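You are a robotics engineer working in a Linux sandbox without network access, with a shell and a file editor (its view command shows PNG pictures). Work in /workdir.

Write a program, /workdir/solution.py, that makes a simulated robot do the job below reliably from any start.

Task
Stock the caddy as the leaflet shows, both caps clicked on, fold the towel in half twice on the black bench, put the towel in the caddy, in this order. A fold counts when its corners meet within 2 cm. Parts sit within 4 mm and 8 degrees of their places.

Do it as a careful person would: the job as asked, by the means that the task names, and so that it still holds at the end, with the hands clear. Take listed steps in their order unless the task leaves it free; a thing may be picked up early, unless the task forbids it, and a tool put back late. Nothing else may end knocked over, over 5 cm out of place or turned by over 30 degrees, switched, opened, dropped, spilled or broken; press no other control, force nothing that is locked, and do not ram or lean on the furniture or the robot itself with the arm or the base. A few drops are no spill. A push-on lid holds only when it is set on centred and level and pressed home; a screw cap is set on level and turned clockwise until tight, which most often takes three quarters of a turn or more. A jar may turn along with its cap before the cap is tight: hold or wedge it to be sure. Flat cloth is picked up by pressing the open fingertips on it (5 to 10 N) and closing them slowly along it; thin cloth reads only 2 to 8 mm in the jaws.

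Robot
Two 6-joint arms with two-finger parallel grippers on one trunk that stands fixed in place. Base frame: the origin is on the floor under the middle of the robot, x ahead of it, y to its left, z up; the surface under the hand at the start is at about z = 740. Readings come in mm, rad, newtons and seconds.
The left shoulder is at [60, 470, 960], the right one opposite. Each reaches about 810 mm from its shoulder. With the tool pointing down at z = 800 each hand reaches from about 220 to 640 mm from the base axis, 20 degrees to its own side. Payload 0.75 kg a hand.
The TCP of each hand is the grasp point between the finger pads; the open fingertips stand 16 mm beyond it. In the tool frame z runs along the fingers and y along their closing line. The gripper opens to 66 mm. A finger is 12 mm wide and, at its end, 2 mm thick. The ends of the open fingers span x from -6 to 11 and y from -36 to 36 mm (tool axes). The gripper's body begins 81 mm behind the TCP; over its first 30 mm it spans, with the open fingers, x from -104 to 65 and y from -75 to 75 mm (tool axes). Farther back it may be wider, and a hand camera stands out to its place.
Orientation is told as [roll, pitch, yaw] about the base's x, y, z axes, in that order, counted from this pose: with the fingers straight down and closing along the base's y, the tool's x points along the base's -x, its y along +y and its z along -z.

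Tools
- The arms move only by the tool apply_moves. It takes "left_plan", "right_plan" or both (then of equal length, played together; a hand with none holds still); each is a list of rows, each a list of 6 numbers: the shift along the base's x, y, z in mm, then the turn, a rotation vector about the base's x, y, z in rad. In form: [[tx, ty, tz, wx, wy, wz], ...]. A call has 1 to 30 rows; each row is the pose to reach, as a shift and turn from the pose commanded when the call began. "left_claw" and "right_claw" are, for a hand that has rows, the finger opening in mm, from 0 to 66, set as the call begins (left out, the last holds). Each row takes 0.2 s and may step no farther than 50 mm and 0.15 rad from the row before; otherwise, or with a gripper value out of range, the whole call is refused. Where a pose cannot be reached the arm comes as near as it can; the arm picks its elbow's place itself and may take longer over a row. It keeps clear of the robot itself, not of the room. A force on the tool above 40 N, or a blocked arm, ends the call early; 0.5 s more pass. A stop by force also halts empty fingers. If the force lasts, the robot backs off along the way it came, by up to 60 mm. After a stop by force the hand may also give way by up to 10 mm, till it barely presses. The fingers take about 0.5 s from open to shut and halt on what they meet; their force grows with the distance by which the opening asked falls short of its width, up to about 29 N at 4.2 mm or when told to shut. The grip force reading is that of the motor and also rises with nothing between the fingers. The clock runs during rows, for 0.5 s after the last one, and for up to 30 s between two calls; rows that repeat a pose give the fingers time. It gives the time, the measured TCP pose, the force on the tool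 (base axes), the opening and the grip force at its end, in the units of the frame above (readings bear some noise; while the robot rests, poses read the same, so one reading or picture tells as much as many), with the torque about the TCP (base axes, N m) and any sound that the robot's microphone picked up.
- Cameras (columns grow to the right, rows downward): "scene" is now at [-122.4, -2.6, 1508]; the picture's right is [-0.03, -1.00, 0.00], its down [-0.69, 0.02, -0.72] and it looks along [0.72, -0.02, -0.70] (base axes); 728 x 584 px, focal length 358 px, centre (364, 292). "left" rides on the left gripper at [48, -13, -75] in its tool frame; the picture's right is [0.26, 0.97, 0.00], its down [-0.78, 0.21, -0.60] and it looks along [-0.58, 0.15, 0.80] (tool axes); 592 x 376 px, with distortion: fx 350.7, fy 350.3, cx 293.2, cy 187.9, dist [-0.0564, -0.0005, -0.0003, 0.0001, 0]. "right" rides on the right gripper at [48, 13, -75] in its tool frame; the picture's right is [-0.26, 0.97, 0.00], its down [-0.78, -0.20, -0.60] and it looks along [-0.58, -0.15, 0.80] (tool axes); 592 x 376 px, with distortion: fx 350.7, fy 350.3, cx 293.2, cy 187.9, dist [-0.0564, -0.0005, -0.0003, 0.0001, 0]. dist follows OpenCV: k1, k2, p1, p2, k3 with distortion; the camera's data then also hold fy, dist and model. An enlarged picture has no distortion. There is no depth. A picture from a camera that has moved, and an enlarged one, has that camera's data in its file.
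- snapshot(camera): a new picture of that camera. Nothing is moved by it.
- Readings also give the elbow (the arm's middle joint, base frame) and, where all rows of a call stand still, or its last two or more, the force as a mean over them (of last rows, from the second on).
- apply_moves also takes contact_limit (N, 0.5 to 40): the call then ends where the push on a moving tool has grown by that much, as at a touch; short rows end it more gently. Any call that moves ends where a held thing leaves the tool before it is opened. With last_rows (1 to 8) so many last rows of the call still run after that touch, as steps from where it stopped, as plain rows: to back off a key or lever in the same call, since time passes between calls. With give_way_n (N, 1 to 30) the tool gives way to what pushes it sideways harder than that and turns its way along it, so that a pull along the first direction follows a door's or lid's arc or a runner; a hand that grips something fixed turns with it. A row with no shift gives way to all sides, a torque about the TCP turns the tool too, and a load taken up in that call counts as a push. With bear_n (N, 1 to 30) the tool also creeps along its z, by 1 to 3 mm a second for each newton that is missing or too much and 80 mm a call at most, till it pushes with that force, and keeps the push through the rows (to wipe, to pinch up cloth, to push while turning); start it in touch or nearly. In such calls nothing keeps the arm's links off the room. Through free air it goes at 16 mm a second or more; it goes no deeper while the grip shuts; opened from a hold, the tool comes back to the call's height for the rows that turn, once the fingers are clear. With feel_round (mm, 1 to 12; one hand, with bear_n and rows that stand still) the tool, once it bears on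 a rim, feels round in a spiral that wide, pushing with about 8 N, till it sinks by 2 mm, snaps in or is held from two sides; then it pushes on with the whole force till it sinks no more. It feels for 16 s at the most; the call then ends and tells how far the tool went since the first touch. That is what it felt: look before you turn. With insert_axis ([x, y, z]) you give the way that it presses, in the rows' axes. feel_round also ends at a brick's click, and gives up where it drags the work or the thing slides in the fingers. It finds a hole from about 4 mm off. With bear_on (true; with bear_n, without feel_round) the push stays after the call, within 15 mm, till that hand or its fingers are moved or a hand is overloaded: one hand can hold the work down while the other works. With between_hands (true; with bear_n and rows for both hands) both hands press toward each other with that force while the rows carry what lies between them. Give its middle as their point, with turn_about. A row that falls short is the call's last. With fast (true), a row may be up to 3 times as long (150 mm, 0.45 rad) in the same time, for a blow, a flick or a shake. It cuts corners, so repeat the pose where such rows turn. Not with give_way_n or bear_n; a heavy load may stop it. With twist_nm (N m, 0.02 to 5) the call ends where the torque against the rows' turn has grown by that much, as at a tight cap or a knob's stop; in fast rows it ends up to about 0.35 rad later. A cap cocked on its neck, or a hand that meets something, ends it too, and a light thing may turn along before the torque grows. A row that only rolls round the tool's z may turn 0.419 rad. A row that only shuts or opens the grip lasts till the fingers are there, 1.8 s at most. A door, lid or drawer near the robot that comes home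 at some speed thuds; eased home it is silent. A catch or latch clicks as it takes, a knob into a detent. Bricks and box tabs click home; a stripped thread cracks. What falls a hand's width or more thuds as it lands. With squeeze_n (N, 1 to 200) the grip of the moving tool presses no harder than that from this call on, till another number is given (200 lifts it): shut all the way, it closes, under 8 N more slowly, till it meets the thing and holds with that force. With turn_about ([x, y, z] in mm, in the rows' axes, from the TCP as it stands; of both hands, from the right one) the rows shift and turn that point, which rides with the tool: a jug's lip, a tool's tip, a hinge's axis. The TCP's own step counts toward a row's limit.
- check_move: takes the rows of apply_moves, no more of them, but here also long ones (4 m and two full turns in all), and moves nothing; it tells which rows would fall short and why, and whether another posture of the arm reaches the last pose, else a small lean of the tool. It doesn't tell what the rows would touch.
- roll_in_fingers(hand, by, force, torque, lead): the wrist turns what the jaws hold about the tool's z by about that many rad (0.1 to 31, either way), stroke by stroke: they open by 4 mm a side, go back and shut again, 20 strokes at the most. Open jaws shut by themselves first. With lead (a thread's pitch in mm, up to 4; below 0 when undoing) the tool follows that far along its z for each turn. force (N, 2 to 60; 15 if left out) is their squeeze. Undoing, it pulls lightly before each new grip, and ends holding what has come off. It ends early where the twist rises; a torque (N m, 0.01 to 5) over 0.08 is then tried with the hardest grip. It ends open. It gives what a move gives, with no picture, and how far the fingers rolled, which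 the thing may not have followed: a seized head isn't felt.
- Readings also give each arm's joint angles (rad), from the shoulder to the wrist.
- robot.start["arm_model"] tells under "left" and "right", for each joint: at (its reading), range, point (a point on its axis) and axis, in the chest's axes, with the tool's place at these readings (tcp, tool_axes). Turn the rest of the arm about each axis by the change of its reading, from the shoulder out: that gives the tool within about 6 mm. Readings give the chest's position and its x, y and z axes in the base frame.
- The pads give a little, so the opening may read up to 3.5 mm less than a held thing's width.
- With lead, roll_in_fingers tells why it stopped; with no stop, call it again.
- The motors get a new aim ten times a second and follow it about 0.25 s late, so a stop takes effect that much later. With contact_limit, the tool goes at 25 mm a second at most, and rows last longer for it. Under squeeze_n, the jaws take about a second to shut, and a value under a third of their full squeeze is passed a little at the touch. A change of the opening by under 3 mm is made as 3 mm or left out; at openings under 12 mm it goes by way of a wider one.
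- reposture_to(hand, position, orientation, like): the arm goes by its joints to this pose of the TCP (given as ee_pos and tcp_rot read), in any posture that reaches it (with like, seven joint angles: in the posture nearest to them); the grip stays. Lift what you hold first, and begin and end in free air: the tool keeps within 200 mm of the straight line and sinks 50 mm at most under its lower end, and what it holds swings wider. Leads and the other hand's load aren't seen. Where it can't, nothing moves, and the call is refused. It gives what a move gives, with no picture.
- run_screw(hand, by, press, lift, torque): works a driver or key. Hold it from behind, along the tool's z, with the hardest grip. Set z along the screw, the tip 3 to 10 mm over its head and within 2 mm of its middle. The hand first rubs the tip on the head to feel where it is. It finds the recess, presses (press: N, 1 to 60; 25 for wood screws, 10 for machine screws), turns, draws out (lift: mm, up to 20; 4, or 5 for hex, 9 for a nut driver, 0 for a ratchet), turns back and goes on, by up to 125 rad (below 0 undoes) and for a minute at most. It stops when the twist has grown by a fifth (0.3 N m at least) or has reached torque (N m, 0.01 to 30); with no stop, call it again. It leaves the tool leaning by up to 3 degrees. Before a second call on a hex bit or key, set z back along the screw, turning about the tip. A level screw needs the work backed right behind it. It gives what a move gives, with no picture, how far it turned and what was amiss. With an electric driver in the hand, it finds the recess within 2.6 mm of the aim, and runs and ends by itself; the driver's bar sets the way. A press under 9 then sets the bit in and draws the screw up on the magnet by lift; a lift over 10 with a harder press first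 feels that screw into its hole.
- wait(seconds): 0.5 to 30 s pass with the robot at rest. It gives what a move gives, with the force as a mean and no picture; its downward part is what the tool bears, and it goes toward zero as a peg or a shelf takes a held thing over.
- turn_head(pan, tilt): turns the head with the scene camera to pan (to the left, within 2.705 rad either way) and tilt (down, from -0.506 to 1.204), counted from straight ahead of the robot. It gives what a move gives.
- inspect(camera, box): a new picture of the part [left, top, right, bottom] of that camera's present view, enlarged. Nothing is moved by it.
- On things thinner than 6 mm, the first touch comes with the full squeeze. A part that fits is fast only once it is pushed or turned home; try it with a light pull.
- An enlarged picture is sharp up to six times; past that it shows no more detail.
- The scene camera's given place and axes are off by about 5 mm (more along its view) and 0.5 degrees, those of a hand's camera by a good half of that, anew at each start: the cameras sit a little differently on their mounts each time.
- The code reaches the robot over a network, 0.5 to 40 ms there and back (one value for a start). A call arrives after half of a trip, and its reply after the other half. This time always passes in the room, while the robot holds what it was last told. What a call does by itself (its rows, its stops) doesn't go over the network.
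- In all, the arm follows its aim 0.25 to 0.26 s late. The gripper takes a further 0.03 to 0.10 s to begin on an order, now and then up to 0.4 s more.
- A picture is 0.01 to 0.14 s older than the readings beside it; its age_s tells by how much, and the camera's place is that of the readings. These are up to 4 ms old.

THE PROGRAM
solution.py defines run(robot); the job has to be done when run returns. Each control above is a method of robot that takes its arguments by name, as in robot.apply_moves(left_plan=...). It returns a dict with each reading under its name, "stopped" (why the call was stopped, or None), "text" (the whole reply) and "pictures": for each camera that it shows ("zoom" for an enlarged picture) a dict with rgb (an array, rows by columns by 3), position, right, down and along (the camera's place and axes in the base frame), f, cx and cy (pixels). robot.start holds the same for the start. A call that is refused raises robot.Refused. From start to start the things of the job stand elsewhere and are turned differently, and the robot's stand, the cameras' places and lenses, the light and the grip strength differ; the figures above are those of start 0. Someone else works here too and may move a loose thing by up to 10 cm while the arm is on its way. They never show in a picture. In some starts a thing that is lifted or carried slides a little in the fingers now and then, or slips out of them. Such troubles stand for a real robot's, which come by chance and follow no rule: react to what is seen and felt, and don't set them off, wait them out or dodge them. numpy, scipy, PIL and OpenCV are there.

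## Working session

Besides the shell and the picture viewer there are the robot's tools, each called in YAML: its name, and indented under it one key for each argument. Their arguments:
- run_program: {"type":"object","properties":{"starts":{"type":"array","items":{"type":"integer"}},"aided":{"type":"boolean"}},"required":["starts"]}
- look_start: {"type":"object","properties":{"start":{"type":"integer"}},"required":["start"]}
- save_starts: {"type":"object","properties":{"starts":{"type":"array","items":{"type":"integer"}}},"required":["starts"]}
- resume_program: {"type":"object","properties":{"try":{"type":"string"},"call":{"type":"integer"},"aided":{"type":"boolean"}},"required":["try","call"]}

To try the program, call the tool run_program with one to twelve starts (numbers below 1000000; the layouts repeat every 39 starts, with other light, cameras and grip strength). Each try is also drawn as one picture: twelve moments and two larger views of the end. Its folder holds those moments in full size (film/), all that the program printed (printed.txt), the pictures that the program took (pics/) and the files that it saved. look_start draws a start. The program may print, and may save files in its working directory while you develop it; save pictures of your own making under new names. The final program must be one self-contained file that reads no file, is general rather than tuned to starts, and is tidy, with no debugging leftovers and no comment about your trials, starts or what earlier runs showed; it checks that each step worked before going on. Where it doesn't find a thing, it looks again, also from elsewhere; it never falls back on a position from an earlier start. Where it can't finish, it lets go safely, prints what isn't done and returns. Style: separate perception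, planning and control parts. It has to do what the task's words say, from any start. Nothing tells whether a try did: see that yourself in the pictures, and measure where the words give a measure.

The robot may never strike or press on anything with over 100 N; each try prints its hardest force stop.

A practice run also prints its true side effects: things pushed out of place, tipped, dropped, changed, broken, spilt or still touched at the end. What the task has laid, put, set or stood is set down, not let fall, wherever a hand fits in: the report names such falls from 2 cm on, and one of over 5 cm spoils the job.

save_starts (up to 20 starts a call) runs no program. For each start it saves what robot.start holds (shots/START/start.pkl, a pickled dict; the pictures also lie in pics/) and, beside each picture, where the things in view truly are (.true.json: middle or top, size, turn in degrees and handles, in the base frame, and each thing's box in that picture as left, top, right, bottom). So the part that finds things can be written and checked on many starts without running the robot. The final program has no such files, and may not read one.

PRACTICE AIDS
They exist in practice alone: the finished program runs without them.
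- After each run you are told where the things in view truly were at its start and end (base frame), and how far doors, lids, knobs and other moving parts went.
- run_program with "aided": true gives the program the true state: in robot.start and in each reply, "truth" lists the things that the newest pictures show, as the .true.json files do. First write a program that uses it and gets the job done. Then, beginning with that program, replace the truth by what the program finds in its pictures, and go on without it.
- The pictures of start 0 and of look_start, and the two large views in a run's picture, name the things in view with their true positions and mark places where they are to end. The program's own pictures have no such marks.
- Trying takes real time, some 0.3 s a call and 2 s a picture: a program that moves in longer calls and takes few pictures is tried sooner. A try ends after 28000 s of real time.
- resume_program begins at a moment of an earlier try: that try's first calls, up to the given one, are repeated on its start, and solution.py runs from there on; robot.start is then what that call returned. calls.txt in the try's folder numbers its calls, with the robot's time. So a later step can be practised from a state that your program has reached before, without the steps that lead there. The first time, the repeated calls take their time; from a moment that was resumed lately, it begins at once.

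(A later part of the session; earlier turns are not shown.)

```bash
cd /workdir; cat src/q_parts.py
```

```text
DOWN = [0.0, 0.0, -1.0]
PARK = vec(340, 480, 1030)
PADS = vec(2, 0, 9)
HAND_SLACK = (0.04, 8, 6)


class Held:
    """A part in the jaws: its kind, its pose in the tool frame, and how much too high the arm read it."""

    def __init__(self, kind, pose, bias):
        self.kind, self.pose, self.bias = kind, pose, bias

    def tcp(self, foot, rotation):
        return foot - rotation @ self.pose.origin

    def upright(self, rotation):
        """These tool axes, tilted so that the part stands upright."""
        return turn_between(rotation @ self.pose.axes[:, 2], UP) @ rotation


class Hands:
    """Taking parts up and setting them down, guided by the hand cameras."""

    def __init__(self, rig, eyes):
        self.rig, self.eyes = rig, eyes

    def rise(self, arm, level):
        """Waypoints that lift the fingertips to a level, if they are below it."""
        position, rotation = arm.pose()
        short = level - (position + fingertip(rotation))[2]
        if short <= 0:
            return []
        position = position + short * UP
        slack = max(0.0, arm.chain.stretch(position, rotation) - 0.96) * arm.chain.length
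        return [(position - slack * along(arm.chain.outward(position)), rotation)]

    def park(self, *arms):
        paths = {arm: self.rise(arm, BENCH + 125) + [(PARK * [1, SIDES[arm.side], 1], TOOL_DOWN)] for arm in arms}
        for arm, path in paths.items():
            if norm(arm.pose()[0] - path[-1][0]) > 25:
                self.rig.travel({arm: path})
            self.rig.anchor(arm)

    def go_over(self, arm, position, rotation, level, **options):
        """Go to a pose from above, the fingertips at this level or higher on the way."""
        over = at_height(position, max(position[2], level - fingertip(rotation)[2]))
        self.rig.travel({arm: self.rise(arm, level) + [(over, rotation), (position, rotation)]}, **options)

    def choose(self, arm, grasps, foot):
        """The first grasp that the robot can take up without meeting itself."""
        for grasp in grasps[:12]:
            poses = [(grasp.tcp(foot, rise), grasp.rotation) for rise in (grasp.hover, 0)]
            if foot[0] > STAND_FRONT + 130 or self.rig.can_reach(arm, poses):
                return grasp
        raise Failure("there is no clear way to grip it")

    def look(self, arm, part):
        """The hand camera's view; for a part on the bare bench, without the towel, which may hide some of it."""
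        view = self.eyes.hand(arm)
        if part.on_bench:
            hide_towel(view)
        return view

    def sight(self, view, part, guess, spans):
        """The foot of a part near a guess, or None. A standing part's seeming tilt is the hand's, and is taken out."""
        sighting = fit_part(view, part.kind, Pose(guess, part.rest), spans, HAND_SLACK)
        dev_part("sight", None, sighting, guess)  # dev
        pivot = sighting.pose(part.kind.tips * UP) if part.fallen else view.tool(PADS)
        return sighting.aligned(part.rest[:, 2], pivot) if sighting.sure else None

    def find_below(self, arm, part, foot):
        """The foot of the part nearest to where it is expected."""
        view = self.look(arm, part)
        leeway = 3 + 18 * (1 - view.tool.axes[2, 2] ** 2)
        guesses = [foot] + [other.foot for other in find_parts(view, part.kind, lambda point: foot[2])]
        for guess in sorted(guesses, key=lambda guess: norm(guess - foot)):
            found = self.sight(view, part, guess, (24, 24, leeway + 1))
            if found is not None and norm(found - foot) < 130:
                return at_height(found, foot[2] + np.clip(found[2] - foot[2], -leeway, leeway))
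        raise Failure(f"the {part.kind.name} is not where it was")

    def reach_for(self, arm, part, plan, level):
        """Bring the open hand to rest just over a part, following it if it is moved."""
        kind, seen, foot = part.kind, part.foot, arm.offset(part.foot)
        for _ in range(5):
            planned = foot
            grasp = self.choose(arm, plan(seen, foot), foot)
            dev_log("grasp", arm.side, kind.name, seen, "yaw", grasp.yaw, "lean", grasp.lean, "shift", grasp.shift)  # dev
            self.go_over(arm, grasp.tcp(foot, grasp.hover), grasp.rotation, level, **{f"{arm.side}_claw": grasp.opening})
            foot = self.find_below(arm, part, foot)
            for _ in range(6):
                if norm(foot - planned) > 32 or grasp.stretch(arm.chain, foot) > FULL_STRETCH + 0.002:
                    break
                self.rig.travel({arm: [(grasp.tcp(foot, grasp.near), grasp.rotation)]}, 120)
                self.rig.settle({arm: (grasp.tcp(foot, grasp.near), grasp.rotation)}, 2.5, 2)
                before, foot = foot, self.find_below(arm, part, foot)
                if norm((foot - before)[:2]) < 3.5:
                    return grasp, foot
            if norm(foot - planned) > 32:
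                seen = seen + (foot - planned) * [1, 1, 0]
        raise Failure(f"the {kind.name} does not keep still")

    def grip(self, arm, part, plan, level):
        """Shut the fingers on a part; plan(foot as seen, foot as read) gives the grasps to choose from."""
        kind = part.kind
        grasp, foot = self.reach_for(arm, part, plan, level)
        for _ in range(3):
            self.rig.travel({arm: [(grasp.tcp(foot), grasp.rotation)]}, 80)
            self.rig.settle({arm: (grasp.tcp(foot), grasp.rotation)}, 2.0, 1)
            self.rig.relax(arm)
            foot = self.sight(self.look(arm, part), part, foot, (20, 20, 4))
            if foot is None or norm(grasp.tcp(foot) - arm.pose()[0]) > 14:
                raise Failure(f"the {kind.name} moved away from the fingers")
            miss = grasp.tcp(foot) - arm.pose()[0]
            dev_log("miss", miss)  # dev
            if norm(miss[:2]) < 3 and abs(miss[2]) < 2:
                break
        if abs(grasp.lean) < 0.35 and part.by_scene and not part.fallen:
            arm.offset.learn(part.foot, foot)
        self.rig.claw([arm], 0, squeeze_n=200)
        if not -9 < arm.opening - kind.width < 4:
            self.rig.claw([arm], grasp.opening)
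            raise Failure(f"the fingers did not close on the {kind.name}")
        in_hand = Pose(*arm.pose()).inverse() @ Pose(foot, part.rest)
        arm.held = Held(kind, in_hand.shifted([0, -in_hand(kind.tips * UP)[1], 0]), foot[2] - part.foot[2])
        return grasp

    def check_hold(self, arm, view):
        """See how the part now sits in the jaws."""
        held = arm.held
        if arm.opening < held.kind.width - 12:
            raise Failure(f"the {held.kind.name} slipped from the fingers")
        for pivot in (0.0, 0.3, -0.3, 0.6, -0.6):
            guess = view.tool @ held.pose.turned(turn([0, pivot, 0]), PADS)
            sighting = fit_part(view, held.kind, guess, (8, 2, 10), (0.06, 4, 4))
            dev_held(arm, view, sighting)  # dev
            if sighting.sure:
                held.pose = view.tool.inverse() @ sighting.pose
                break
        return view.tool @ held.pose

    def carry(self, arm, goal, rotation, obstacles):
        """Lift the held part and carry it, as low as may be, to over a goal."""
        held, tool = arm.held, Pose(*arm.pose())
        foot = tool(held.pose.origin)
        level = plan_carry(held.kind, (foot, tool), (goal, Pose(held.tcp(goal, rotation), rotation)), obstacles)
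        dev_log("carry at", level - BENCH)  # dev
        self.rig.travel({arm: [(held.tcp(at_height(foot, level), tool.axes), tool.axes),
                               (held.tcp(at_height(goal, level), rotation), rotation)]}, 180)

    def set_down(self, arm, spot, rotation):
        """Stand the held part on the spot below, without pressing on it, and let go; gives where it stands."""
        held = arm.held
        self.check_hold(arm, self.eyes.hand(arm))
        if (Pose(*arm.pose()) @ held.pose).tilt > 0.12:
            rotation = held.upright(rotation)
        level = spot[2] + held.bias + np.median([1.0] + arm.sinking)
        height = held.tcp(at_height(spot, level + held.kind.gap), rotation)[2]
        self.rig.sink(arm, max(height, level + 4 - fingertip(rotation)[2]), rotation)
        self.rig.relax(arm)
        dev_log("drop from", held.kind.name, dev_near(held.kind, spot), "over", round(arm.pose()[0][2] - held.tcp(at_height(spot, level + held.kind.gap), rotation)[2], 1), arm.sinking)  # dev
        stood = self.let_go(arm)
        if stood is not None:
            arm.sinking.append(stood[2] - spot[2] - held.bias)
        return stood

    def let_go(self, arm, skew=np.eye(3)):
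        """Open the fingers, centre them about the part and draw them off it; gives where it stands."""
        held, arm.held = arm.held, None
        kind = held.kind
        position, rotation = arm.pose()
        guess = Pose(position + skew @ rotation @ held.pose.origin)
        self.rig.claw([arm], min(66, kind.width + 16))
        view = self.eyes.hand(arm, skew)
        sighting = fit_part(view, kind, guess, (8, 8, 6), HAND_SLACK)
        dev_part("let go", arm, sighting, guess.origin)  # dev
        foot = sighting.foot if sighting.sure else guess.origin
        position = view.tool.origin + view.tool.axes[:, 1] * view.tool.inverse()(foot + kind.tips * UP)[1]
        back = rotation[:, 2] / rotation[2, 2] * 0.5 + UP * 0.5
        clear = foot[2] + kind.solid.height + 12 - (position + fingertip(rotation))[2]
        self.rig.travel({arm: [(position + 2 * UP, rotation), (position + max(clear, 15) * back, rotation)]}, 80)
        self.rig.anchor(arm)
        return foot if sighting.sure else None


class Stocker:
    """Fills the caddy's seats."""

    def __init__(self, rig, eyes, hands):
        self.rig, self.eyes, self.hands = rig, eyes, hands
        self.filled, self.tried, self.clicked = [], set(), set()
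        self.caddy = self.towel = self.arm = self.helper = None
        self.parts, self.candidates, self.patches = [], {}, {}
        self.skew = None
        self.caddy_read = self.caddy_then = None

    # ---- looking over the bench

    def bench_view(self):
        return self.eyes.scene(vec(STAND_FRONT, -600, BENCH), vec(860, 600, BENCH + 60))

    def find_caddy(self, view):
        """The caddy's pose as the scene camera sees it."""
        guesses = guess_caddy(view)
        if guesses:
            close = self.eyes.around(guesses[0](38 * along(0)), 190, 100)
            guesses += [self.caddy] * (self.caddy is not None)
            best = max((fit_caddy(close, self.filled, guess, THICK_PEG / 4, 24, (0.002, 0.06, 10, 0.1))
                        for guess in guesses), key=lambda sighting: sighting.quality, default=None)
            dev_caddy("scene caddy", best)  # dev
            if best and best.quality > 0.5:
                return best.pose
        raise Failure("the caddy is not to be seen")

    def ground(self, point):
        """The height that a part at this point stands on; None where no part can be."""
        x, y, _ = self.caddy.inverse()(point)
        if min(arm.chain.least_lean(point) for arm in self.rig.arms.values()) > 1.15 or point[0] < STAND_FRONT:
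            return None
        if abs(x) < TRAY_HALF[0] and abs(y) < TRAY_HALF[1]:
            return BENCH + TRAY_FLOOR
        if 0 < x < 200 and abs(y) < 108:
            return BENCH + RIM
        if x > 270 and abs(y) < 300:
            return None
        return self.towel.top if self.towel.depth(point) > 20 else BENCH

    def hide_filled(self, view, caddy):
        for seat in self.filled:
            hide_part(view, seat.kind, Pose(caddy(seat.foot)))

    def survey(self):
        """Find the caddy, the towel and the loose parts."""
        self.hands.park(*self.rig.arms.values())
        view = self.bench_view()
        self.towel, self.caddy = Towel(view), self.find_caddy(view)
        self.arm, self.helper = sorted(self.rig.arms.values(), key=lambda arm: norm(arm.chain.shoulder - self.caddy.origin))
        self.hide_filled(view, self.caddy)
        wanted = [seat.kind for seat in LEAFLET if seat not in self.filled]
        self.candidates = {kind: find_parts(view, kind, self.ground) for kind in set(wanted)}
        self.patches = {kind: patches(view, kind) for kind in set(wanted)}
        self.parts = [part for kind, found in self.candidates.items() for part in found[:wanted.count(kind)]]
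        dev_log("survey", *[x for p in self.parts for x in (p.kind.name, p.foot, p.quality)])  # dev

    def pick_out(self, kind):
        """The part of this kind to take next, seen from close; and that view."""
        likely = sorted((part for part in self.parts if part.kind is kind), key=lambda part: self.arm.chain.least_lean(part.foot))
        for rough in likely + [other for other in self.candidates[kind][:5] if other not in likely]:
            view = self.eyes.around(rough.foot, 85)
            part = fit_part(view, kind, rough.pose, (10, 10, 0), (0.01, 8, 0.1))
            dev_part("scene", None, part, rough.foot)  # dev
            if not part.sure and -30 < self.towel.depth(part.foot) < 25:
                bare = copy.deepcopy(view)
                hide_towel(bare)
                part = fit_part(bare, kind, rough.pose, (10, 10, 0), (0.01, 8, 0.1))
                dev_part("scene, bare", None, part, rough.foot)  # dev
            if part.share < 0.8:
                part = self.lying(view, kind, rough.pose(kind.solid.middle), max(part.quality + 0.15, 0.38)) or part
            if part.sure or part.quality > 0.35:
                self.parts = [other for other in self.parts if other is not rough]
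                return part, view
        for middle in [middle for middle in self.patches[kind] if self.ground(middle) is not None][:5]:
            view = self.eyes.around(at_height(middle, BENCH), 85)
            part = self.lying(view, kind, middle, 0.38)
            if part:
                self.parts = [other for other in self.parts if other.kind is not kind]
                return part, view
        part = self.search(kind)
        return part, self.eyes.around(part.foot, 85)

    def lying(self, view, kind, middle, quality):
        """A part that lies on its side near this point, or leans in the well, if it is seen that well."""
        level = self.ground(middle) or BENCH
        rests = [(np.pi / 2, level + kind.solid.radius)]
        if kind is BRUSH:
            rests.append((1.8, level + 20))
            rests += [(tilt, BENCH + 46) for tilt in (0.4, 0.6, 0.8) if norm(middle - self.caddy(WELL)) < 45]
        part = fit_fallen(view, kind, middle, rests)
        dev_fallen(part)  # dev
        return part if part.contrast > 0.6 and part.quality > quality else None

    def search(self, kind):
        """Look over the bench for a part with the hand cameras."""
        for arm in (self.helper, self.arm):
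            for x, y in ((270, 420), (290, 190), (470, 420), (450, 170), (600, 330)):
                position = vec(x, y * SIDES[arm.side], BENCH + 230)
                rotation = tool_axes(arm.chain.outward(position), max(0.0, arm.chain.least_lean(position)))
< truncated lines 288-312 >
...oot, obstacles.shift(foot - seen), onward, shifts)
        return plan

    # ---- bringing a part within reach

    def is_covered(self, part, view):
        """Whether the towel's edge lies on a part."""
        if not part.on_bench or part.kind.solid.height > 30 or self.towel.depth(part.foot) < -45:
            return False
        top = part.foot + edge_ring(part.kind.solid.height * UP, part.kind.solid.radius - 4, 36)[:, :3]
        return view.sample(towel_tint(view), view.project(top)[:, None]).sum() > 1.5

    def uncover(self, part, view):
        """Draw a part out from under the towel's edge."""
        arm = min(self.rig.arms.values(), key=lambda arm: arm.chain.least_lean(part.foot))
        edge = Towel(view, base=part.foot[2] + part.kind.solid.height)
        plan = self.planner(arm, part.kind, lambda lean: 0.0, edge, (0, -7, 7, -12, 12, -16, 16, -20, 20))
        obstacles, solid = self.obstacles(), part.kind.solid
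        ways = [along(angle) for angle in np.radians(np.arange(0, 360, 15))]
        way = max(ways, key=lambda way: min(-self.towel.depth(part.foot + 55 * way) - solid.radius,
                                            obstacles.clearance(part_points(part.kind, part.foot + 55 * way))))
        free = min(ways, key=lambda way: edge.depth(part.foot + solid.radius * way))
        grasp, foot = self.hands.reach_for(arm, part, plan, BENCH + 76)
        over = foot + (7 if solid.core else 10) * free + (solid.height + 10) * UP - fingertip(grasp.rotation)
        down = over - (20 if solid.core else 14) * UP
        self.rig.travel({arm: [(over + 8 * UP, grasp.rotation)]}, 60, **{f"{arm.side}_claw": 0.0})
        self.rig.settle({arm: (over, grasp.rotation)})
        self.rig.travel({arm: [(down, grasp.rotation), (down + (55 + solid.core / 2) * way, grasp.rotation)]}, 40)
        self.hands.park(arm)

    def pass_on(self, part):
        """The far hand stands the part on the towel, where the other one can take it."""
        arm = self.helper
        onward = Relay(arm, self.arm, self.towel, self.obstacles()).cost
        grasp = self.hands.grip(arm, part, self.planner(arm, part.kind, onward, self.towel), BENCH + 76)
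        relay = Relay(arm, self.arm, self.towel, self.obstacles())
        spot = relay.spot(grasp.lean)
        goal = at_height(arm.offset(spot), spot[2])
        rotation = tool_axes(arm.chain.outward(goal), grasp.lean)
        dev_log("relay", goal, "lean", grasp.lean)  # dev
        self.hands.carry(arm, goal, rotation, self.obstacles())
        stood = self.hands.set_down(arm, goal, rotation)
        self.hands.park(arm)
        if stood is not None and abs(grasp.lean) < 0.35:
            seen = fit_part(self.eyes.around(spot, 85), part.kind, Pose(spot), (24, 24, 0), (0.01, 8, 0.1))
            dev_part("scene", None, seen, spot)  # dev
            if seen.sure:
                arm.offset.learn(seen.foot, stood)

    def stand_up(self, part):
        """Take a fallen part across its axis, turn it upright and stand it on the towel."""
        kind, obstacles, options = part.kind, self.obstacles(), []
        for arm in self.rig.arms.values():
            relay = Relay(arm, self.arm, self.towel, obstacles)
            places = plan_standing(arm, kind, relay.handy(), obstacles)
            for end in [part] + [part.reversed()] * bool(kind.solid.core):
                grasps = plan_side_grasps(arm.chain, kind, end.pose, obstacles, places)
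                options += [(grasp.cost, arm, end, places) for grasp in grasps[:1]]
        if not options:
            raise Failure(f"the fallen {kind.name} is out of reach")
        _, arm, part, places = min(options, key=lambda option: option[0])

        def plan(seen, foot):
            return plan_side_grasps(arm.chain, kind, Pose(foot, part.rest), self.obstacles().shift(foot - seen), places)

        spot, rotation = places[self.hands.grip(arm, part, plan, BENCH + 125).lean]
        goal = at_height(arm.offset(spot), spot[2])
        dev_log("stand at", goal, rotation[:, 2])  # dev
        self.rig.travel({arm: [(arm.pose()[0] + 25 * UP, arm.pose()[1])]}, 100)
        self.hands.carry(arm, goal, rotation, obstacles)
        self.hands.set_down(arm, goal, rotation)
        self.hands.park(arm)

    # ---- putting a part on its seat

    def inspect(self):
        """Look at the caddy with the empty hand, to learn how that hand is turned and where it reads the caddy."""
        arm = self.arm
        guess = self.caddy_by_arm()
        for back, height in ((70, 148), (45, 175), (100, 165)):
            position = guess(at_height(THICK_PEG - [back, 0, 0], height))
            rotation = tool_axes(arm.chain.outward(position), max(0.1, arm.chain.least_lean(position)))
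            self.hands.go_over(arm, position, rotation, BENCH + 125, **{f"{arm.side}_claw": 66.0})
            view = self.eyes.hand(arm)
            sighting = refit_caddy(view, self.filled, guess)
            dev_caddy("hand caddy", sighting, guess)  # dev
            if sighting.share > 0.72:
                break
        else:
            raise Failure("the hand camera does not make out the caddy")
        self.skew = turn(heading(self.caddy.axes[:, 0]) * UP) @ sighting.pose.axes.T
        self.caddy_read, self.caddy_then = sighting.pose.turned(self.skew, view.tool.origin), self.caddy
        arm.offset.learn(self.caddy.origin, self.caddy_read.origin)
        dev_log("skew", np.degrees(turn_of(self.skew)), "caddy", self.caddy_read.origin)  # dev
        self.hands.park(arm)

    def track_caddy(self):
        """Follow the caddy with the scene camera, past the hand."""
        view = self.eyes.around(self.caddy(38 * along(0)), 230, 100)
        for span in (12, 110):
            sighting = fit_caddy(view, self.filled, self.caddy, THICK_PEG / 4, span, (0.002, 0.05, 10, 0.1))
            dev_caddy("track", sighting)  # dev
            if sighting.share > 0.52 and sighting.contrast > 0.75:
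                self.caddy = sighting.pose
                return
        self.caddy = self.find_caddy(self.bench_view())

    def caddy_by_arm(self):
        """The caddy's pose in the stocking arm's readings."""
        if self.caddy_read is None:
            return Pose(self.arm.offset(self.caddy.origin), self.caddy.axes)
        shift = self.caddy(THICK_PEG) - self.caddy_then(THICK_PEG)
        swing = wrap(heading(self.caddy.axes[:, 0]) - heading(self.caddy_then.axes[:, 0]))
        if norm(shift[:2]) < 2 and abs(swing) < 0.015:
            return self.caddy_read
        return self.caddy_read.turned(turn(swing * UP), self.caddy_read(THICK_PEG)).shifted(shift * [1, 1, 0])

    def aim_at(self, seat, caddy, height, rotation):
        """The pose, as the arm reads it, that holds the part upright at this height over its seat."""
        rotation = self.arm.held.upright(rotation)
        return self.arm.held.tcp(caddy(at_height(seat.aim, height)), rotation), self.skew.T @ rotation

    def rise_over(self, seat, caddy, rotation):
        """Lift the held part straight up, till it is clear of its seat."""
        position, axes = self.arm.pose()
        height = self.aim_at(seat, caddy, seat.top + 16, rotation)[0][2]
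        self.rig.travel({self.arm: [(at_height(position, height), axes)]}, 60)
        self.rig.anchor(self.arm)

    def caddy_below(self, view, seat, guess):
        """The caddy's pose in the hand camera's view. Where little of it shows, it may only be found near its known place."""
        known, pivot = self.caddy_by_arm(), at_height(seat.foot, seat.top)
        for start, span in ((guess, 8), (known, 0)):
            sighting = fit_caddy(view, self.filled, start, pivot, span, (0.004, 0.02, 4, 1.5))
            dev_caddy("above", sighting, known)  # dev
            near = norm((sighting.pose(pivot) - known(pivot))[:2]) < 5
            if sighting.share > 0.53 and (near or sighting.share * sighting.seen > 85):
                return sighting.pose
        self.track_caddy()
        return self.caddy_by_arm()

    def line_up(self, seat, rotation):
        """Bring the held part over its seat by the hand camera; gives the caddy's pose."""
        arm, caddy = self.arm, self.caddy_by_arm()
        for attempt in range(4):
            target = self.aim_at(seat, caddy, seat.top + 7, rotation)
            self.rig.travel({arm: [target]}, 100)
            self.rig.settle({arm: target}, 1.0, 3)
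            view = self.eyes.hand(arm, self.skew)
            part = self.hands.check_hold(arm, view)
            hide_part(view, seat.kind, part)
            dev_dump("lu", view=view, filled=self.filled, seat=seat, caddy=caddy, prior=self.caddy_by_arm(), part=part)  # dev
            caddy = self.caddy_below(view, seat, caddy)
            miss = caddy.inverse()(part.origin) - seat.aim
            dev_log("line up miss", miss, "tilt", np.degrees(part.tilt)); dev_true(seat)  # dev
            if norm(miss[:2]) > 12:
                self.rise_over(seat, caddy, rotation)
            elif norm(miss[:2]) < 1.3 and part.tilt < 0.04:
                break
        return caddy

    def held_pose(self):
        return self.hands.check_hold(self.arm, self.eyes.hand(self.arm, self.skew))

    def lower(self, seat, caddy, rotation):
        """Slide the part down onto its seat, feeling for the way where it catches; tells whether it got there."""
        arm = self.arm
        for height in sorted({max(seat.foot[2] - 1, seat.top - depth) for depth in (9, 17, 99)}, reverse=True):
            position, axes = self.aim_at(seat, caddy, height, rotation)
            if position[2] > arm.pose()[0][2]:
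                continue
            self.rig.move(arm, position, axes, speed=50)
            lag = arm.pose()[0] - position
            dev_log("lower", height, "lag", lag)  # dev
            if lag[2] > 5.5:
                before = arm.pose()[0]
                self.rig.stay([arm], 4, bear_n=8, insert_axis=DOWN, feel_round=5)
                if before[2] - arm.pose()[0][2] < 1.5 or self.held_pose().tilt > 0.12:
                    return False
                caddy = caddy.shifted((arm.pose()[0] - position) * [1, 1, 0])
        part = self.held_pose()
        dev_log("lowered", caddy.inverse()(part.origin) - seat.foot, part.tilt)  # dev
        return part.tilt < 0.12 and caddy.inverse()(part.origin)[2] < seat.foot[2] + 9

    def click_on(self, seat, caddy, rotation):
        """Set a cap on its stud and press it home; tells whether it clicked."""
        position, axes = self.aim_at(seat, caddy, seat.top, rotation)
        said = self.rig.move(self.arm, position, axes, speed=40)["text"]
        for force, width in ((16, 5), (24, 4)):
            if "snap" not in said:
                said = self.rig.stay([self.arm], 4, bear_n=force, insert_axis=DOWN, feel_round=width)["text"]
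                went = self.arm.pose()[0] - position
                if went[2] > -4 or norm(went[:2]) > 5:
                    break
        if "snap" in said:
            self.clicked.add(seat)
        return seat in self.clicked

    def press_home(self, seat):
        """Press a cap that lies on its stud with the shut fingers."""
        arm = self.arm
        top = self.caddy_by_arm()(seat.foot + CAP.solid.height * UP)
        rotation = tool_axes(arm.chain.outward(top), max(0.0, arm.chain.least_lean(top + 30 * UP)))
        over = top - fingertip(rotation) + 10 * UP
        self.hands.go_over(arm, over, rotation, BENCH + 135, **{f"{arm.side}_claw": 0.0})
        self.rig.settle({arm: (over, rotation)})
        self.rig.stay([arm], 12, bear_n=22, insert_axis=DOWN)
        self.hands.park(arm)

    def put_in(self, seat, part):
        arm = self.arm
        clear = seat.top + max(16.0, 0.8 * seat.kind.slide)
        place = self.caddy(at_height(seat.foot, clear))
        least = max(arm.chain.least_lean(place), arm.chain.least_lean(self.caddy(seat.foot) + 15 * UP)) + 0.06
        plan = self.planner(arm, seat.kind, lambda lean: 0.0 if lean >= least else np.inf, self.towel)
        grasp = self.hands.grip(arm, part, plan, BENCH + (76 if part.foot[1] * SIDES[arm.side] < 150 else 125))
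        rotation = tool_axes(arm.chain.outward(place), grasp.lean)
        before = self.caddy_by_arm()(at_height(seat.foot - [85, 0, 0], RIM))
        self.hands.carry(arm, before, rotation, self.obstacles())
        self.hands.check_hold(arm, self.eyes.hand(arm))
        self.track_caddy()
        before = self.caddy_by_arm()(at_height(seat.foot - [70, 0, 0], clear))
        self.rig.travel({arm: [(arm.held.tcp(before, rotation), rotation),
                               self.aim_at(seat, self.caddy_by_arm(), clear, rotation)]}, 150)
        self.tried.add(seat)
        for _ in range(4):
            if (self.click_on if seat.kind is CAP else self.lower)(seat, self.line_up(seat, rotation), rotation):
                break
            self.rise_over(seat, self.caddy_by_arm(), rotation)
            self.track_caddy()
        else:
            raise Failure(f"the {seat.kind.name} does not go on")
        self.hands.let_go(arm, self.skew)
        dev_true(seat)  # dev

    def is_seated(self, seat):
        foot = self.caddy(seat.foot)
        sighting = fit_part(self.eyes.around(foot, 70, 80), seat.kind, Pose(foot), (2, 2, 10), (0.03, 1.5, 4))
        miss = sighting.foot - foot
        dev_log("seated", seat.kind.name[:3], miss, np.degrees(sighting.pose.tilt), sighting.share, sighting.contrast)  # dev
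        return sighting.quality > 0.2 and norm(miss[:2]) < 6 and abs(miss[2]) < 6

    def put_aside(self, arm):
        """Stand a part that is still held where it can be taken again."""
        if arm.held is None or arm.opening < arm.held.kind.width - 12:
            arm.held = None
            return
        lean = float(np.arccos(-arm.pose()[1][2, 2]))
        spot = Relay(arm, self.arm, self.towel, self.obstacles()).spot(lean)
        self.caddy_read = None
        goal = at_height(arm.offset(spot), spot[2])
        rotation = tool_axes(arm.chain.outward(goal), lean)
        self.hands.carry(arm, goal, rotation, self.obstacles())
        self.hands.set_down(arm, goal, rotation)

    def advance(self, seat):
        """One step toward filling a seat."""
        self.survey()
        if self.caddy_read is None:
            self.inspect()
        if seat in self.tried and self.is_seated(seat):
            if seat.kind is CAP and seat not in self.clicked:
                self.press_home(seat)
                self.clicked.add(seat)
            else:
                self.filled.append(seat)
            return
        self.clicked.discard(seat)
        part, view = self.pick_out(seat.kind)
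        if part.fallen:
            self.stand_up(part)
        elif self.is_covered(part, view):
            self.uncover(part, view)
        elif self.arm.chain.least_lean(part.foot + 10 * UP) > 0.55:
            self.pass_on(part)
        else:
            self.put_in(seat, part)
```

```bash
cd /workdir; cat src/r_cloth.py src/s_job.py
```

```text
TOWEL_SIZES = [(410, 305), (410, 148), (210, 160)]
FIRST_CREASE = vec(370, 150, BENCH + 7)
RIDGE_INSET, END_INSET, STACK_ASIDE = 16.0, 67.0, -13.0

# How the hanging towel is laid down: the fingertips' way to go and their height, and the fingers' tilt.
LAYING = [(230, 147), (197, 135), (165, 122), (133, 108)]
LAYING += [(155 * share, 145 * share ** 1.25) for share in np.linspace(0.72, 0, 9)]
LAYING_TILTS = np.interp([way for way, _ in LAYING], [0, 77, 155], [0.7, 0.85, 0.75])


class Pinch:
    """A way to take up cloth: the opening, the push, the fingers' tilt toward the cloth, how far in from
    the edge the inner finger stands, how far the hand goes inward as it shuts, and the least and most
    that it then holds."""

    def __init__(self, opening, force, tilt, reach, sweep, least, most):
        self.opening, self.force, self.tilt = opening, force, tilt
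        self.reach, self.sweep, self.least, self.most = reach, sweep, least, most


RIDGE_PINCH = Pinch(54, 3.5, 0.0, 0, 0, 1.5, 7.5)
END_PINCH = Pinch(60, 12, 0.105, 46, 0, 5.5, 30)
STACK_PINCH = Pinch(66, 12, 0.26, 48, 28, 7.5, 30)
P = {}  # dev


class Folder:
    """Folds the towel and lays it in the tray."""

    def __init__(self, rig, eyes, hands, stocker):
        self.rig, self.eyes, self.hands, self.stocker = rig, eyes, hands, stocker
        self.known = self.turned = self.stowed = False
        self.folds = self.misses = self.smoothings = 0
        self.holding = []

    # ---- looking

    def see(self):
        """The towel, as the scene camera sees it from close; its area tells how often it is folded."""
        self.hands.park(*self.rig.arms.values())
        rough = Towel(self.stocker.bench_view())
        folds = int(np.clip(np.round(np.log2(TOWEL_LENGTH * TOWEL_WIDTH / rough.area)), 0, 2))
        view = self.eyes.scene(rough.outline.min(0) - [45, 45, 30], rough.outline.max(0) + [45, 45, 30])
        towel = Towel(view, 2 ** folds)
        dev_towel(towel)  # dev
        return towel, folds

    def edge_by_hand(self, arm, edge, outward, layers):
        """A point of the towel's edge that the arm expects here, as its camera finds it."""
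        found = Towel(self.eyes.hand(arm), layers).edge(edge, outward, span=24)
        dev_log("edge", arm.side, found, "d", (found - edge) @ outward)  # dev
        return found

    def corrections(self, edges, layers):
        """Hover over edges, each a point, its outward direction and the hand's yaw; tells how far off they are."""
        self.hover({arm: (point + 2 * UP, arm.chain.reaching(point + 40 * UP, yaw))
                    for arm, (point, _, yaw) in edges.items()}, 40)
        return {arm: (self.edge_by_hand(arm, point, outward, layers) - point) * [1, 1, 0]
                for arm, (point, outward, _) in edges.items()}

    # ---- handling cloth; a spot is a place for the fingertips and the tool's axes there

    def guide(self, paths, speed):
        """Lead the fingertips through spots."""
        self.rig.travel({arm: [(tips - fingertip(axes), axes) for tips, axes in path]
                         for arm, path in paths.items()}, speed)

    def hover(self, spots, opening):
        """Bring the open fingertips to rest just over spots on the towel."""
        targets = {arm: (tips + 13 * UP - fingertip(axes), axes) for arm, (tips, axes) in spots.items()}
        paths = {}
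        for arm, (position, axes) in targets.items():
            here, now = arm.pose()
            paths[arm] = [(here + max(0.0, position[2] + 25 - here[2]) * UP, now),
                          (position + np.clip(here[2] - position[2], 25, 60) * UP, axes), (position, axes)]
        self.rig.travel(paths, **{f"{arm.side}_claw": float(opening) for arm in spots})
        self.rig.settle(targets, 2.0, 2)

    def pinch(self, spots, way, inward=np.zeros(3)):
        """Press the fingertips on spots and shut them slowly; tells how far off the spots they came down."""
        rig, arms = self.rig, list(spots)
        pressing = {"bear_n": way.force + 3 * min(self.misses, 2), "insert_axis": DOWN}
        rig.settle({arm: (tips + 10 * UP - fingertip(axes), axes) for arm, (tips, axes) in spots.items()}, 1.5, 3)
        self.guide({arm: [spot] for arm, spot in spots.items()}, 60)
        rig.stay(arms, 5, **pressing)
        strays = {arm: arm.pose()[0] + fingertip(axes) - tips for arm, (tips, axes) in spots.items()}
        dev_log("pressed", *strays.values())  # dev
        sweep = np.linspace(0, way.sweep, 9)[1:]
        rig.send({arm: [(arm.aim[0] + far * inward, arm.aim[1]) for far in sweep] for arm in arms},
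                 squeeze_n=6, **pressing, **{f"{arm.side}_claw": 0.0 for arm in arms})
        self.holding = list(arms)
        rig.claw(arms, 0, 2, squeeze_n=200, **pressing)
        self.holding.sort(key=lambda arm: -arm.opening)
        grips = {arm: arm.pose()[0] + fingertip(axes) for arm, (_, axes) in spots.items()}
        self.guide({arm: [(grips[arm] + 25 * UP + 8 * inward, axes)] for arm, (_, axes) in spots.items()}, 60)
        dev_log("RES op", *[arm.opening for arm in arms])  # dev
        if not all(way.least < arm.opening < way.most for arm in arms):
            self.misses += min(arm.opening for arm in arms) < way.least
            self.guide({arm: [(grips[arm] + 3 * UP, axes)] for arm, (_, axes) in spots.items()}, 60)
            self.release(way.opening)
            raise Failure("the fingers did not catch the towel cleanly")
        self.misses = 0
        for arm in arms:
            rig.anchor(arm)
        return strays

    def take_edge(self, arm, edge, outward, layers, way):
        """Pinch up all layers at a point of the edge, one finger on the bench; tells how far off it came down."""
        yaw = heading(outward) + np.pi / 2
        yaw += np.pi * (np.cos(yaw - arm.chain.outward(edge)) < 0)
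        tilt = turn(way.tilt * np.cross(UP, outward))

        def spot(edge):
            tips = at_height(edge - outward * (way.reach - way.opening / 2 * np.cos(way.tilt)),
                             BENCH + max(way.opening / 2 * np.sin(way.tilt), 4.5 * layers))
            return tips, arm.chain.leaning(tips, yaw, tilt)

        self.hover({arm: spot(edge)}, way.opening)
        return self.pinch({arm: spot(self.edge_by_hand(arm, edge, outward, layers))}, way, -outward)[arm]

    def release(self, opening, stroke=np.zeros(3)):
        """Open the fingers and stroke the pinched cloth flat with the inner one as they leave.

        Of two hands, the one that pinched up more goes first, past the towel's edge: the other keeps
        the towel from coming along if it has caught on a fingertip.
        """
        arms = list(self.holding)
        for arm in arms:
            self.rig.claw([arm], opening, 2)
            self.holding.remove(arm)
            position, axes = arm.pose()
            aside = 50 * axes[:, 0] * [1, 1, 0] * (len(arms) > 1)
            off = stroke + 12 * unit(stroke) + 25 * UP
            self.rig.travel({arm: [(position + step, axes) for step in (stroke, off + aside)]}, 110)
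            self.rig.travel({arm: [(arm.pose()[0] + 35 * UP, arm.pose()[1])]}, 110, **{f"{arm.side}_claw": 60.0})
        self.hands.park(*arms)

    def drop(self, arm):
        """Let go of the cloth, if the hand has it, from low down."""
        if arm in self.holding:
            self.holding.remove(arm)
            position = arm.pose()[0]
            self.rig.move(arm, at_height(position, min(position[2], BENCH + 60)), speed=80)
            self.rig.claw([arm], 44, 2)

    def rub(self, spots, shift, angle=0.0):
        """Press the open fingertips on spots of the towel, and slide or turn it under them."""
        pressing = {"bear_n": 6, "insert_axis": DOWN}
        self.hover(spots, 60)
        self.guide({arm: [spot] for arm, spot in spots.items()}, 60)
        self.rig.stay(list(spots), 5, **pressing)
        shares = np.linspace(0, 0.5, 17 if angle else 6)[1:]
        for _ in range(2):
            self.rig.send({arm: [(arm.aim[0] + share * shift, turn(share * angle * UP) @ arm.aim[1])
                                 for share in shares] for arm in spots}, **pressing)
        self.rig.follow({arm: [(arm.pose()[0] + 40 * UP, arm.pose()[1])] for arm in spots})
        self.hands.park(*spots)

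    # ---- the steps

    def smooth(self, towel):
        """Draw a pleat out of the open towel, by one half of it."""
        if TOWEL_LENGTH - towel.length > TOWEL_WIDTH - towel.width:
            way, size, whole, asides = towel.left, towel.length, TOWEL_LENGTH, {self.rig.left: 0}
        else:
            way, size, whole = towel.ahead * (1 if towel.middle[0] < 440 else -1), towel.width, TOWEL_WIDTH
            asides = {arm: 135 * SIDES[arm.side] for arm in self.rig.arms.values()}
        shift, spots = min(whole + 22 - size, 120) * way, {}
        for arm, aside in asides.items():
            tips = at_height(arm.offset(towel.middle + (size / 2 - 45) * way + aside * towel.left), towel.top)
            choices = [arm.chain.leaning(at, 0.0) for at in (tips, tips + shift)]
            spots[arm] = tips, max(choices, key=lambda axes: axes[2, 2])
        self.rub(spots, shift)

    def find_middle_line(self, towel):
        """The spots at both ends of the open towel's middle line, found by each hand's camera; and the ways inward."""
        handy = 1 if towel.middle[0] < 413 else -1
        edges, inward, hems, spots = {}, {}, {}, {}
        for arm in self.rig.arms.values():
            side = SIDES[arm.side]
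            edges[arm], ahead = towel.midway(towel.corner(-1, side), towel.corner(1, side))
            inward[arm] = side * np.cross(ahead, UP)
            hems[arm] = towel.edge(towel.corner(handy, side) + 30 * inward[arm], handy * ahead), handy * ahead
        shifts = self.corrections({arm: (arm.offset(hem), way, heading(inward[arm]))
                                   for arm, (hem, way) in hems.items()}, 1)
        dev_log("RES sh", *[round(s[0], 1) for s in shifts.values()])  # dev
        for arm, (hem, _) in hems.items():
            edges[arm] = towel.edge(edges[arm], -inward[arm]) + arm.offset(hem) - hem + shifts[arm]
            tips = at_height(edges[arm] + RIDGE_INSET * inward[arm], towel.top + 1)
            spots[arm] = tips, arm.chain.leaning(tips, heading(inward[arm]))
        self.hover(spots, RIDGE_PINCH.opening)
        for arm, (tips, axes) in spots.items():
            found = self.edge_by_hand(arm, edges[arm], -inward[arm], 1)
            spots[arm] = tips + (found - edges[arm]) * [1, 1, 0], axes
        return spots, inward

    def fold_lengthwise(self, towel):
        """Lift the towel by its middle line with both hands, and lay it down doubled."""
        front = min(towel.corner(-1, 1)[0], towel.corner(-1, -1)[0], self.stocker.caddy([-TRAY_HALF[0], 0, 0])[0] - 8)
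        crease = np.maximum(FIRST_CREASE, [front + 20, 0, 0])
        spots, inward = self.find_middle_line(towel)
        self.pinch(spots, RIDGE_PINCH)
        paths = {}
        for arm, (tips, _) in spots.items():
            side, high = SIDES[arm.side], at_height(tips, BENCH + 160)
            end = at_height(arm.offset(crease + [0, side * (TOWEL_LENGTH / 2 - RIDGE_INSET - 1), 0]), crease[2])
            paths[arm] = [(high, arm.chain.leaning(high, heading(inward[arm])))]
            for (way, height), tilt in zip(LAYING, LAYING_TILTS):
                tips = end + [way, 0, height]
                paths[arm].append((tips, arm.chain.leaning(tips, -side * np.pi / 2, turn([0, -tilt, 0]))))
        self.guide({arm: path[:2] for arm, path in paths.items()}, 120)
        self.guide({arm: path[2:] for arm, path in paths.items()}, 80)
        self.release(24, vec(-22, 0, 0))

    def fold_across(self, strip):
        """Carry the strip's left end over onto its right end."""
        arm, way = self.rig.left, END_PINCH
        hems = [strip.edge(strip.corner(1, side) - 35 * side * strip.left, strip.ahead) for side in (1, -1)]
        left = unit(hems[0] - hems[1])
        ahead = np.cross(left, UP)
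        moving, lying = (strip.edge(hem + 35 * side * left - END_INSET * ahead, side * left)
                         for hem, side in zip(hems, (1, -1)))
        goal = arm.offset(lying)
        goal = goal + self.corrections({arm: (goal, -left, heading(ahead))}, 2)[arm]
        stray = self.take_edge(arm, arm.offset(moving), left, 2, way)
        rest = Towel(self.eyes.around(lying, 130, 10), 2)
        drawn = rest.edge(lying, -left, 20) - lying
        hem = hems[1] + drawn
        goal = goal + 1.45 * drawn + rest.edge(hem, ahead) - hem + (stray @ ahead - 0.5) * ahead
        position, axes = arm.pose()
        start, end = position + fingertip(axes), at_height(goal + (way.reach + 8) * left, BENCH + 30)
        landing = arm.chain.reaching(at_height(end - 30 * left, BENCH + 60), heading(ahead))
        swing, shares = turn_of(landing @ axes.T), np.linspace(0.05, 1, 20)
        heights = np.interp(shares, [0, 0.15, 0.6, 1], [start[2], BENCH + 65, BENCH + 65, BENCH + 52])
        path = [(at_height(start + share * (end - start), height), turn(share * swing) @ axes)
                for share, height in zip(shares, heights)]
        self.guide({arm: path}, 100)
        self.rig.settle({arm: (path[-1][0] - fingertip(landing), landing)}, 1.5, 2)
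        self.guide({arm: [(end, landing)]}, 60)
        self.release(44, -30 * left)

    def swivel(self, stack):
        """Press on the folded towel and turn it round where it lies, its closed end toward the caddy."""
        arm = self.rig.left
        tips = at_height(arm.offset(stack.middle), stack.top)
        self.rub({arm: (tips, tool_axes(arm.chain.outward(tips) - np.pi / 2))}, np.zeros(3), np.pi)

    def stow(self, stack):
        """Take the folded towel by its closed end and draw it over the rim into the tray."""
        arm, tray = self.stocker.arm, self.stocker.caddy_by_arm()
        outward, drawn = -stack.left, -tray.axes[:, 1]
        edge = stack.edge((stack.corner(1, -1) + stack.corner(-1, -1)) / 2 + STACK_ASIDE * stack.ahead, outward)
        self.take_edge(arm, arm.offset(edge), outward, 4, STACK_PINCH)
        position, axes = arm.pose()
        cocked = turn(np.radians(-25) * np.cross(UP, drawn)) @ tool_axes(heading(tray.axes[:, 0]))
        last = TRAY_HALF[1] - 30
        path = [(at_height(position + fingertip(axes) + 40 * outward, BENCH + 45), axes)]
        path += [(at_height(tray([STACK_ASIDE, 0, 0]) + far * drawn, BENCH + height), cocked)
                 for far, height in ((-170, 128), (10, 128), (last - 12, 42), (last, TRAY_FLOOR + 26))]
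        self.guide({arm: path[:3]}, 110)
        self.guide({arm: path[3:]}, 80)
        self.release(40)

    def advance(self):
        """One step toward the folded towel in the tray, and a look at what came of it."""
        self.stocker.track_caddy()
        towel, folds = self.see()
        pleated = towel.length < TOWEL_LENGTH - 15 or towel.width < TOWEL_WIDTH - 10
        if folds == 0 and pleated and self.smoothings < 3:
            self.smoothings += 1
            self.smooth(towel)
        elif folds == 0:
            self.fold_lengthwise(towel)
        elif folds == 1:
            self.fold_across(towel)
        elif not self.turned:
            self.swivel(towel)
            self.turned = True
        else:
            self.stow(towel)
        towel, folds = self.see()
        if folds == 2 and self.turned and not self.stowed and towel.middle[1] > -200: dev_rep("W", self.rig, True)  # dev
        self.stowed = folds == 2 and np.abs(self.stocker.caddy.inverse()(towel.middle)[:2]).max() < 50
        dev_log("RES is", round(towel.length), round(towel.width))  # dev
        if not self.stowed and not np.allclose([towel.length, towel.width], TOWEL_SIZES[folds], atol=35):
            raise Failure(f"the towel measures {towel.length:.0f} by {towel.width:.0f} mm")
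        self.folds = folds


class Job:
    """The whole task; each step is checked, and tried again where it went wrong."""

    def __init__(self, robot):
        self.troubles = (Failure, robot.Refused)
        self.rig = Rig(robot)
        self.eyes = Eyes(self.rig)
        self.hands = Hands(self.rig, self.eyes)
        self.stocker = Stocker(self.rig, self.eyes, self.hands)
        self.folder = Folder(self.rig, self.eyes, self.hands, self.stocker)

    def prepare(self):
        """Find the things, and show each hand camera its fingers against the bright towel."""
        for arm in self.rig.arms.values():
            self.rig.anchor(arm)
        self.stocker.survey()
        towel, caddy = self.stocker.towel, self.stocker.caddy
        bare = [spot for spot in towel.middle + grid(300, 400, 0, step=10.0)
                if -120 < towel.depth(spot) < -25 and spot[0] > towel.middle[0] - 100 and caddy.inverse()(spot)[1] > 135]
        for arm in self.rig.arms.values():
            position = towel.middle + 90 * SIDES[arm.side] * towel.left - 60 * towel.ahead + 130 * UP
            lean = max(0.0, arm.chain.least_lean(position) + 0.1)
            self.rig.travel({arm: [(position, tool_axes(arm.chain.outward(position) / 2, lean))]})
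            self.eyes.calibrate(arm, bare)
            self.hands.park(arm)
        self.folder.known = True

    def free_hands(self):
        """Set down whatever is held, and take the hands out of the way."""
        for arm in self.rig.arms.values():
            for step in (self.stocker.put_aside, self.folder.drop, self.hands.park):
                try:
                    step(arm)
                except self.troubles as trouble:
                    dev_log("RES FREE", str(trouble)[:70])  # dev
                    print(f"While freeing the {arm.side} hand: {trouble}")

    def keep_at(self, step, is_done, setbacks):
        """Repeat a step till its work is seen to be done; tells whether it is."""
        for _ in range(setbacks + 5):
            try:
                step()
            except self.troubles as trouble:
                print(f"Setback: {trouble}")
                dev_log("RES FAIL", self.rig.calls, str(trouble)[:70]); dev_bench(self.rig)  # dev
                self.free_hands()
                setbacks -= 1
            if is_done() or setbacks < 0:
                break
        return is_done()

    def do(self):
        """Work through the task in its order; gives what is left undone."""
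        stocker, folder = self.stocker, self.folder
        steps = [("finding the things", self.prepare, lambda: folder.known, 2)]
        steps += [(seat.name, lambda seat=seat: stocker.advance(seat), lambda seat=seat: seat in stocker.filled, 5) for seat in LEAFLET]
        steps += [("the towel's first fold", folder.advance, lambda: folder.folds >= 1, 3),
                  ("the towel's second fold", folder.advance, lambda: folder.folds >= 2, 3),
                  ("the towel in the caddy", folder.advance, lambda: folder.stowed, 3)]
        while steps and self.keep_at(*steps[0][1:]):
            dev_step(steps[0][0], self)  # dev
            steps.pop(0)
        self.free_hands()
        return [step[0] for step in steps]


def run(robot):
    dev_variant()  # dev
    undone = Job(robot).do()
    dev_log("RES undone", len(undone))  # dev
    print("Not done: " + "; ".join(undone) + "." if undone else "The caddy is stocked and the folded towel lies in it.")
```

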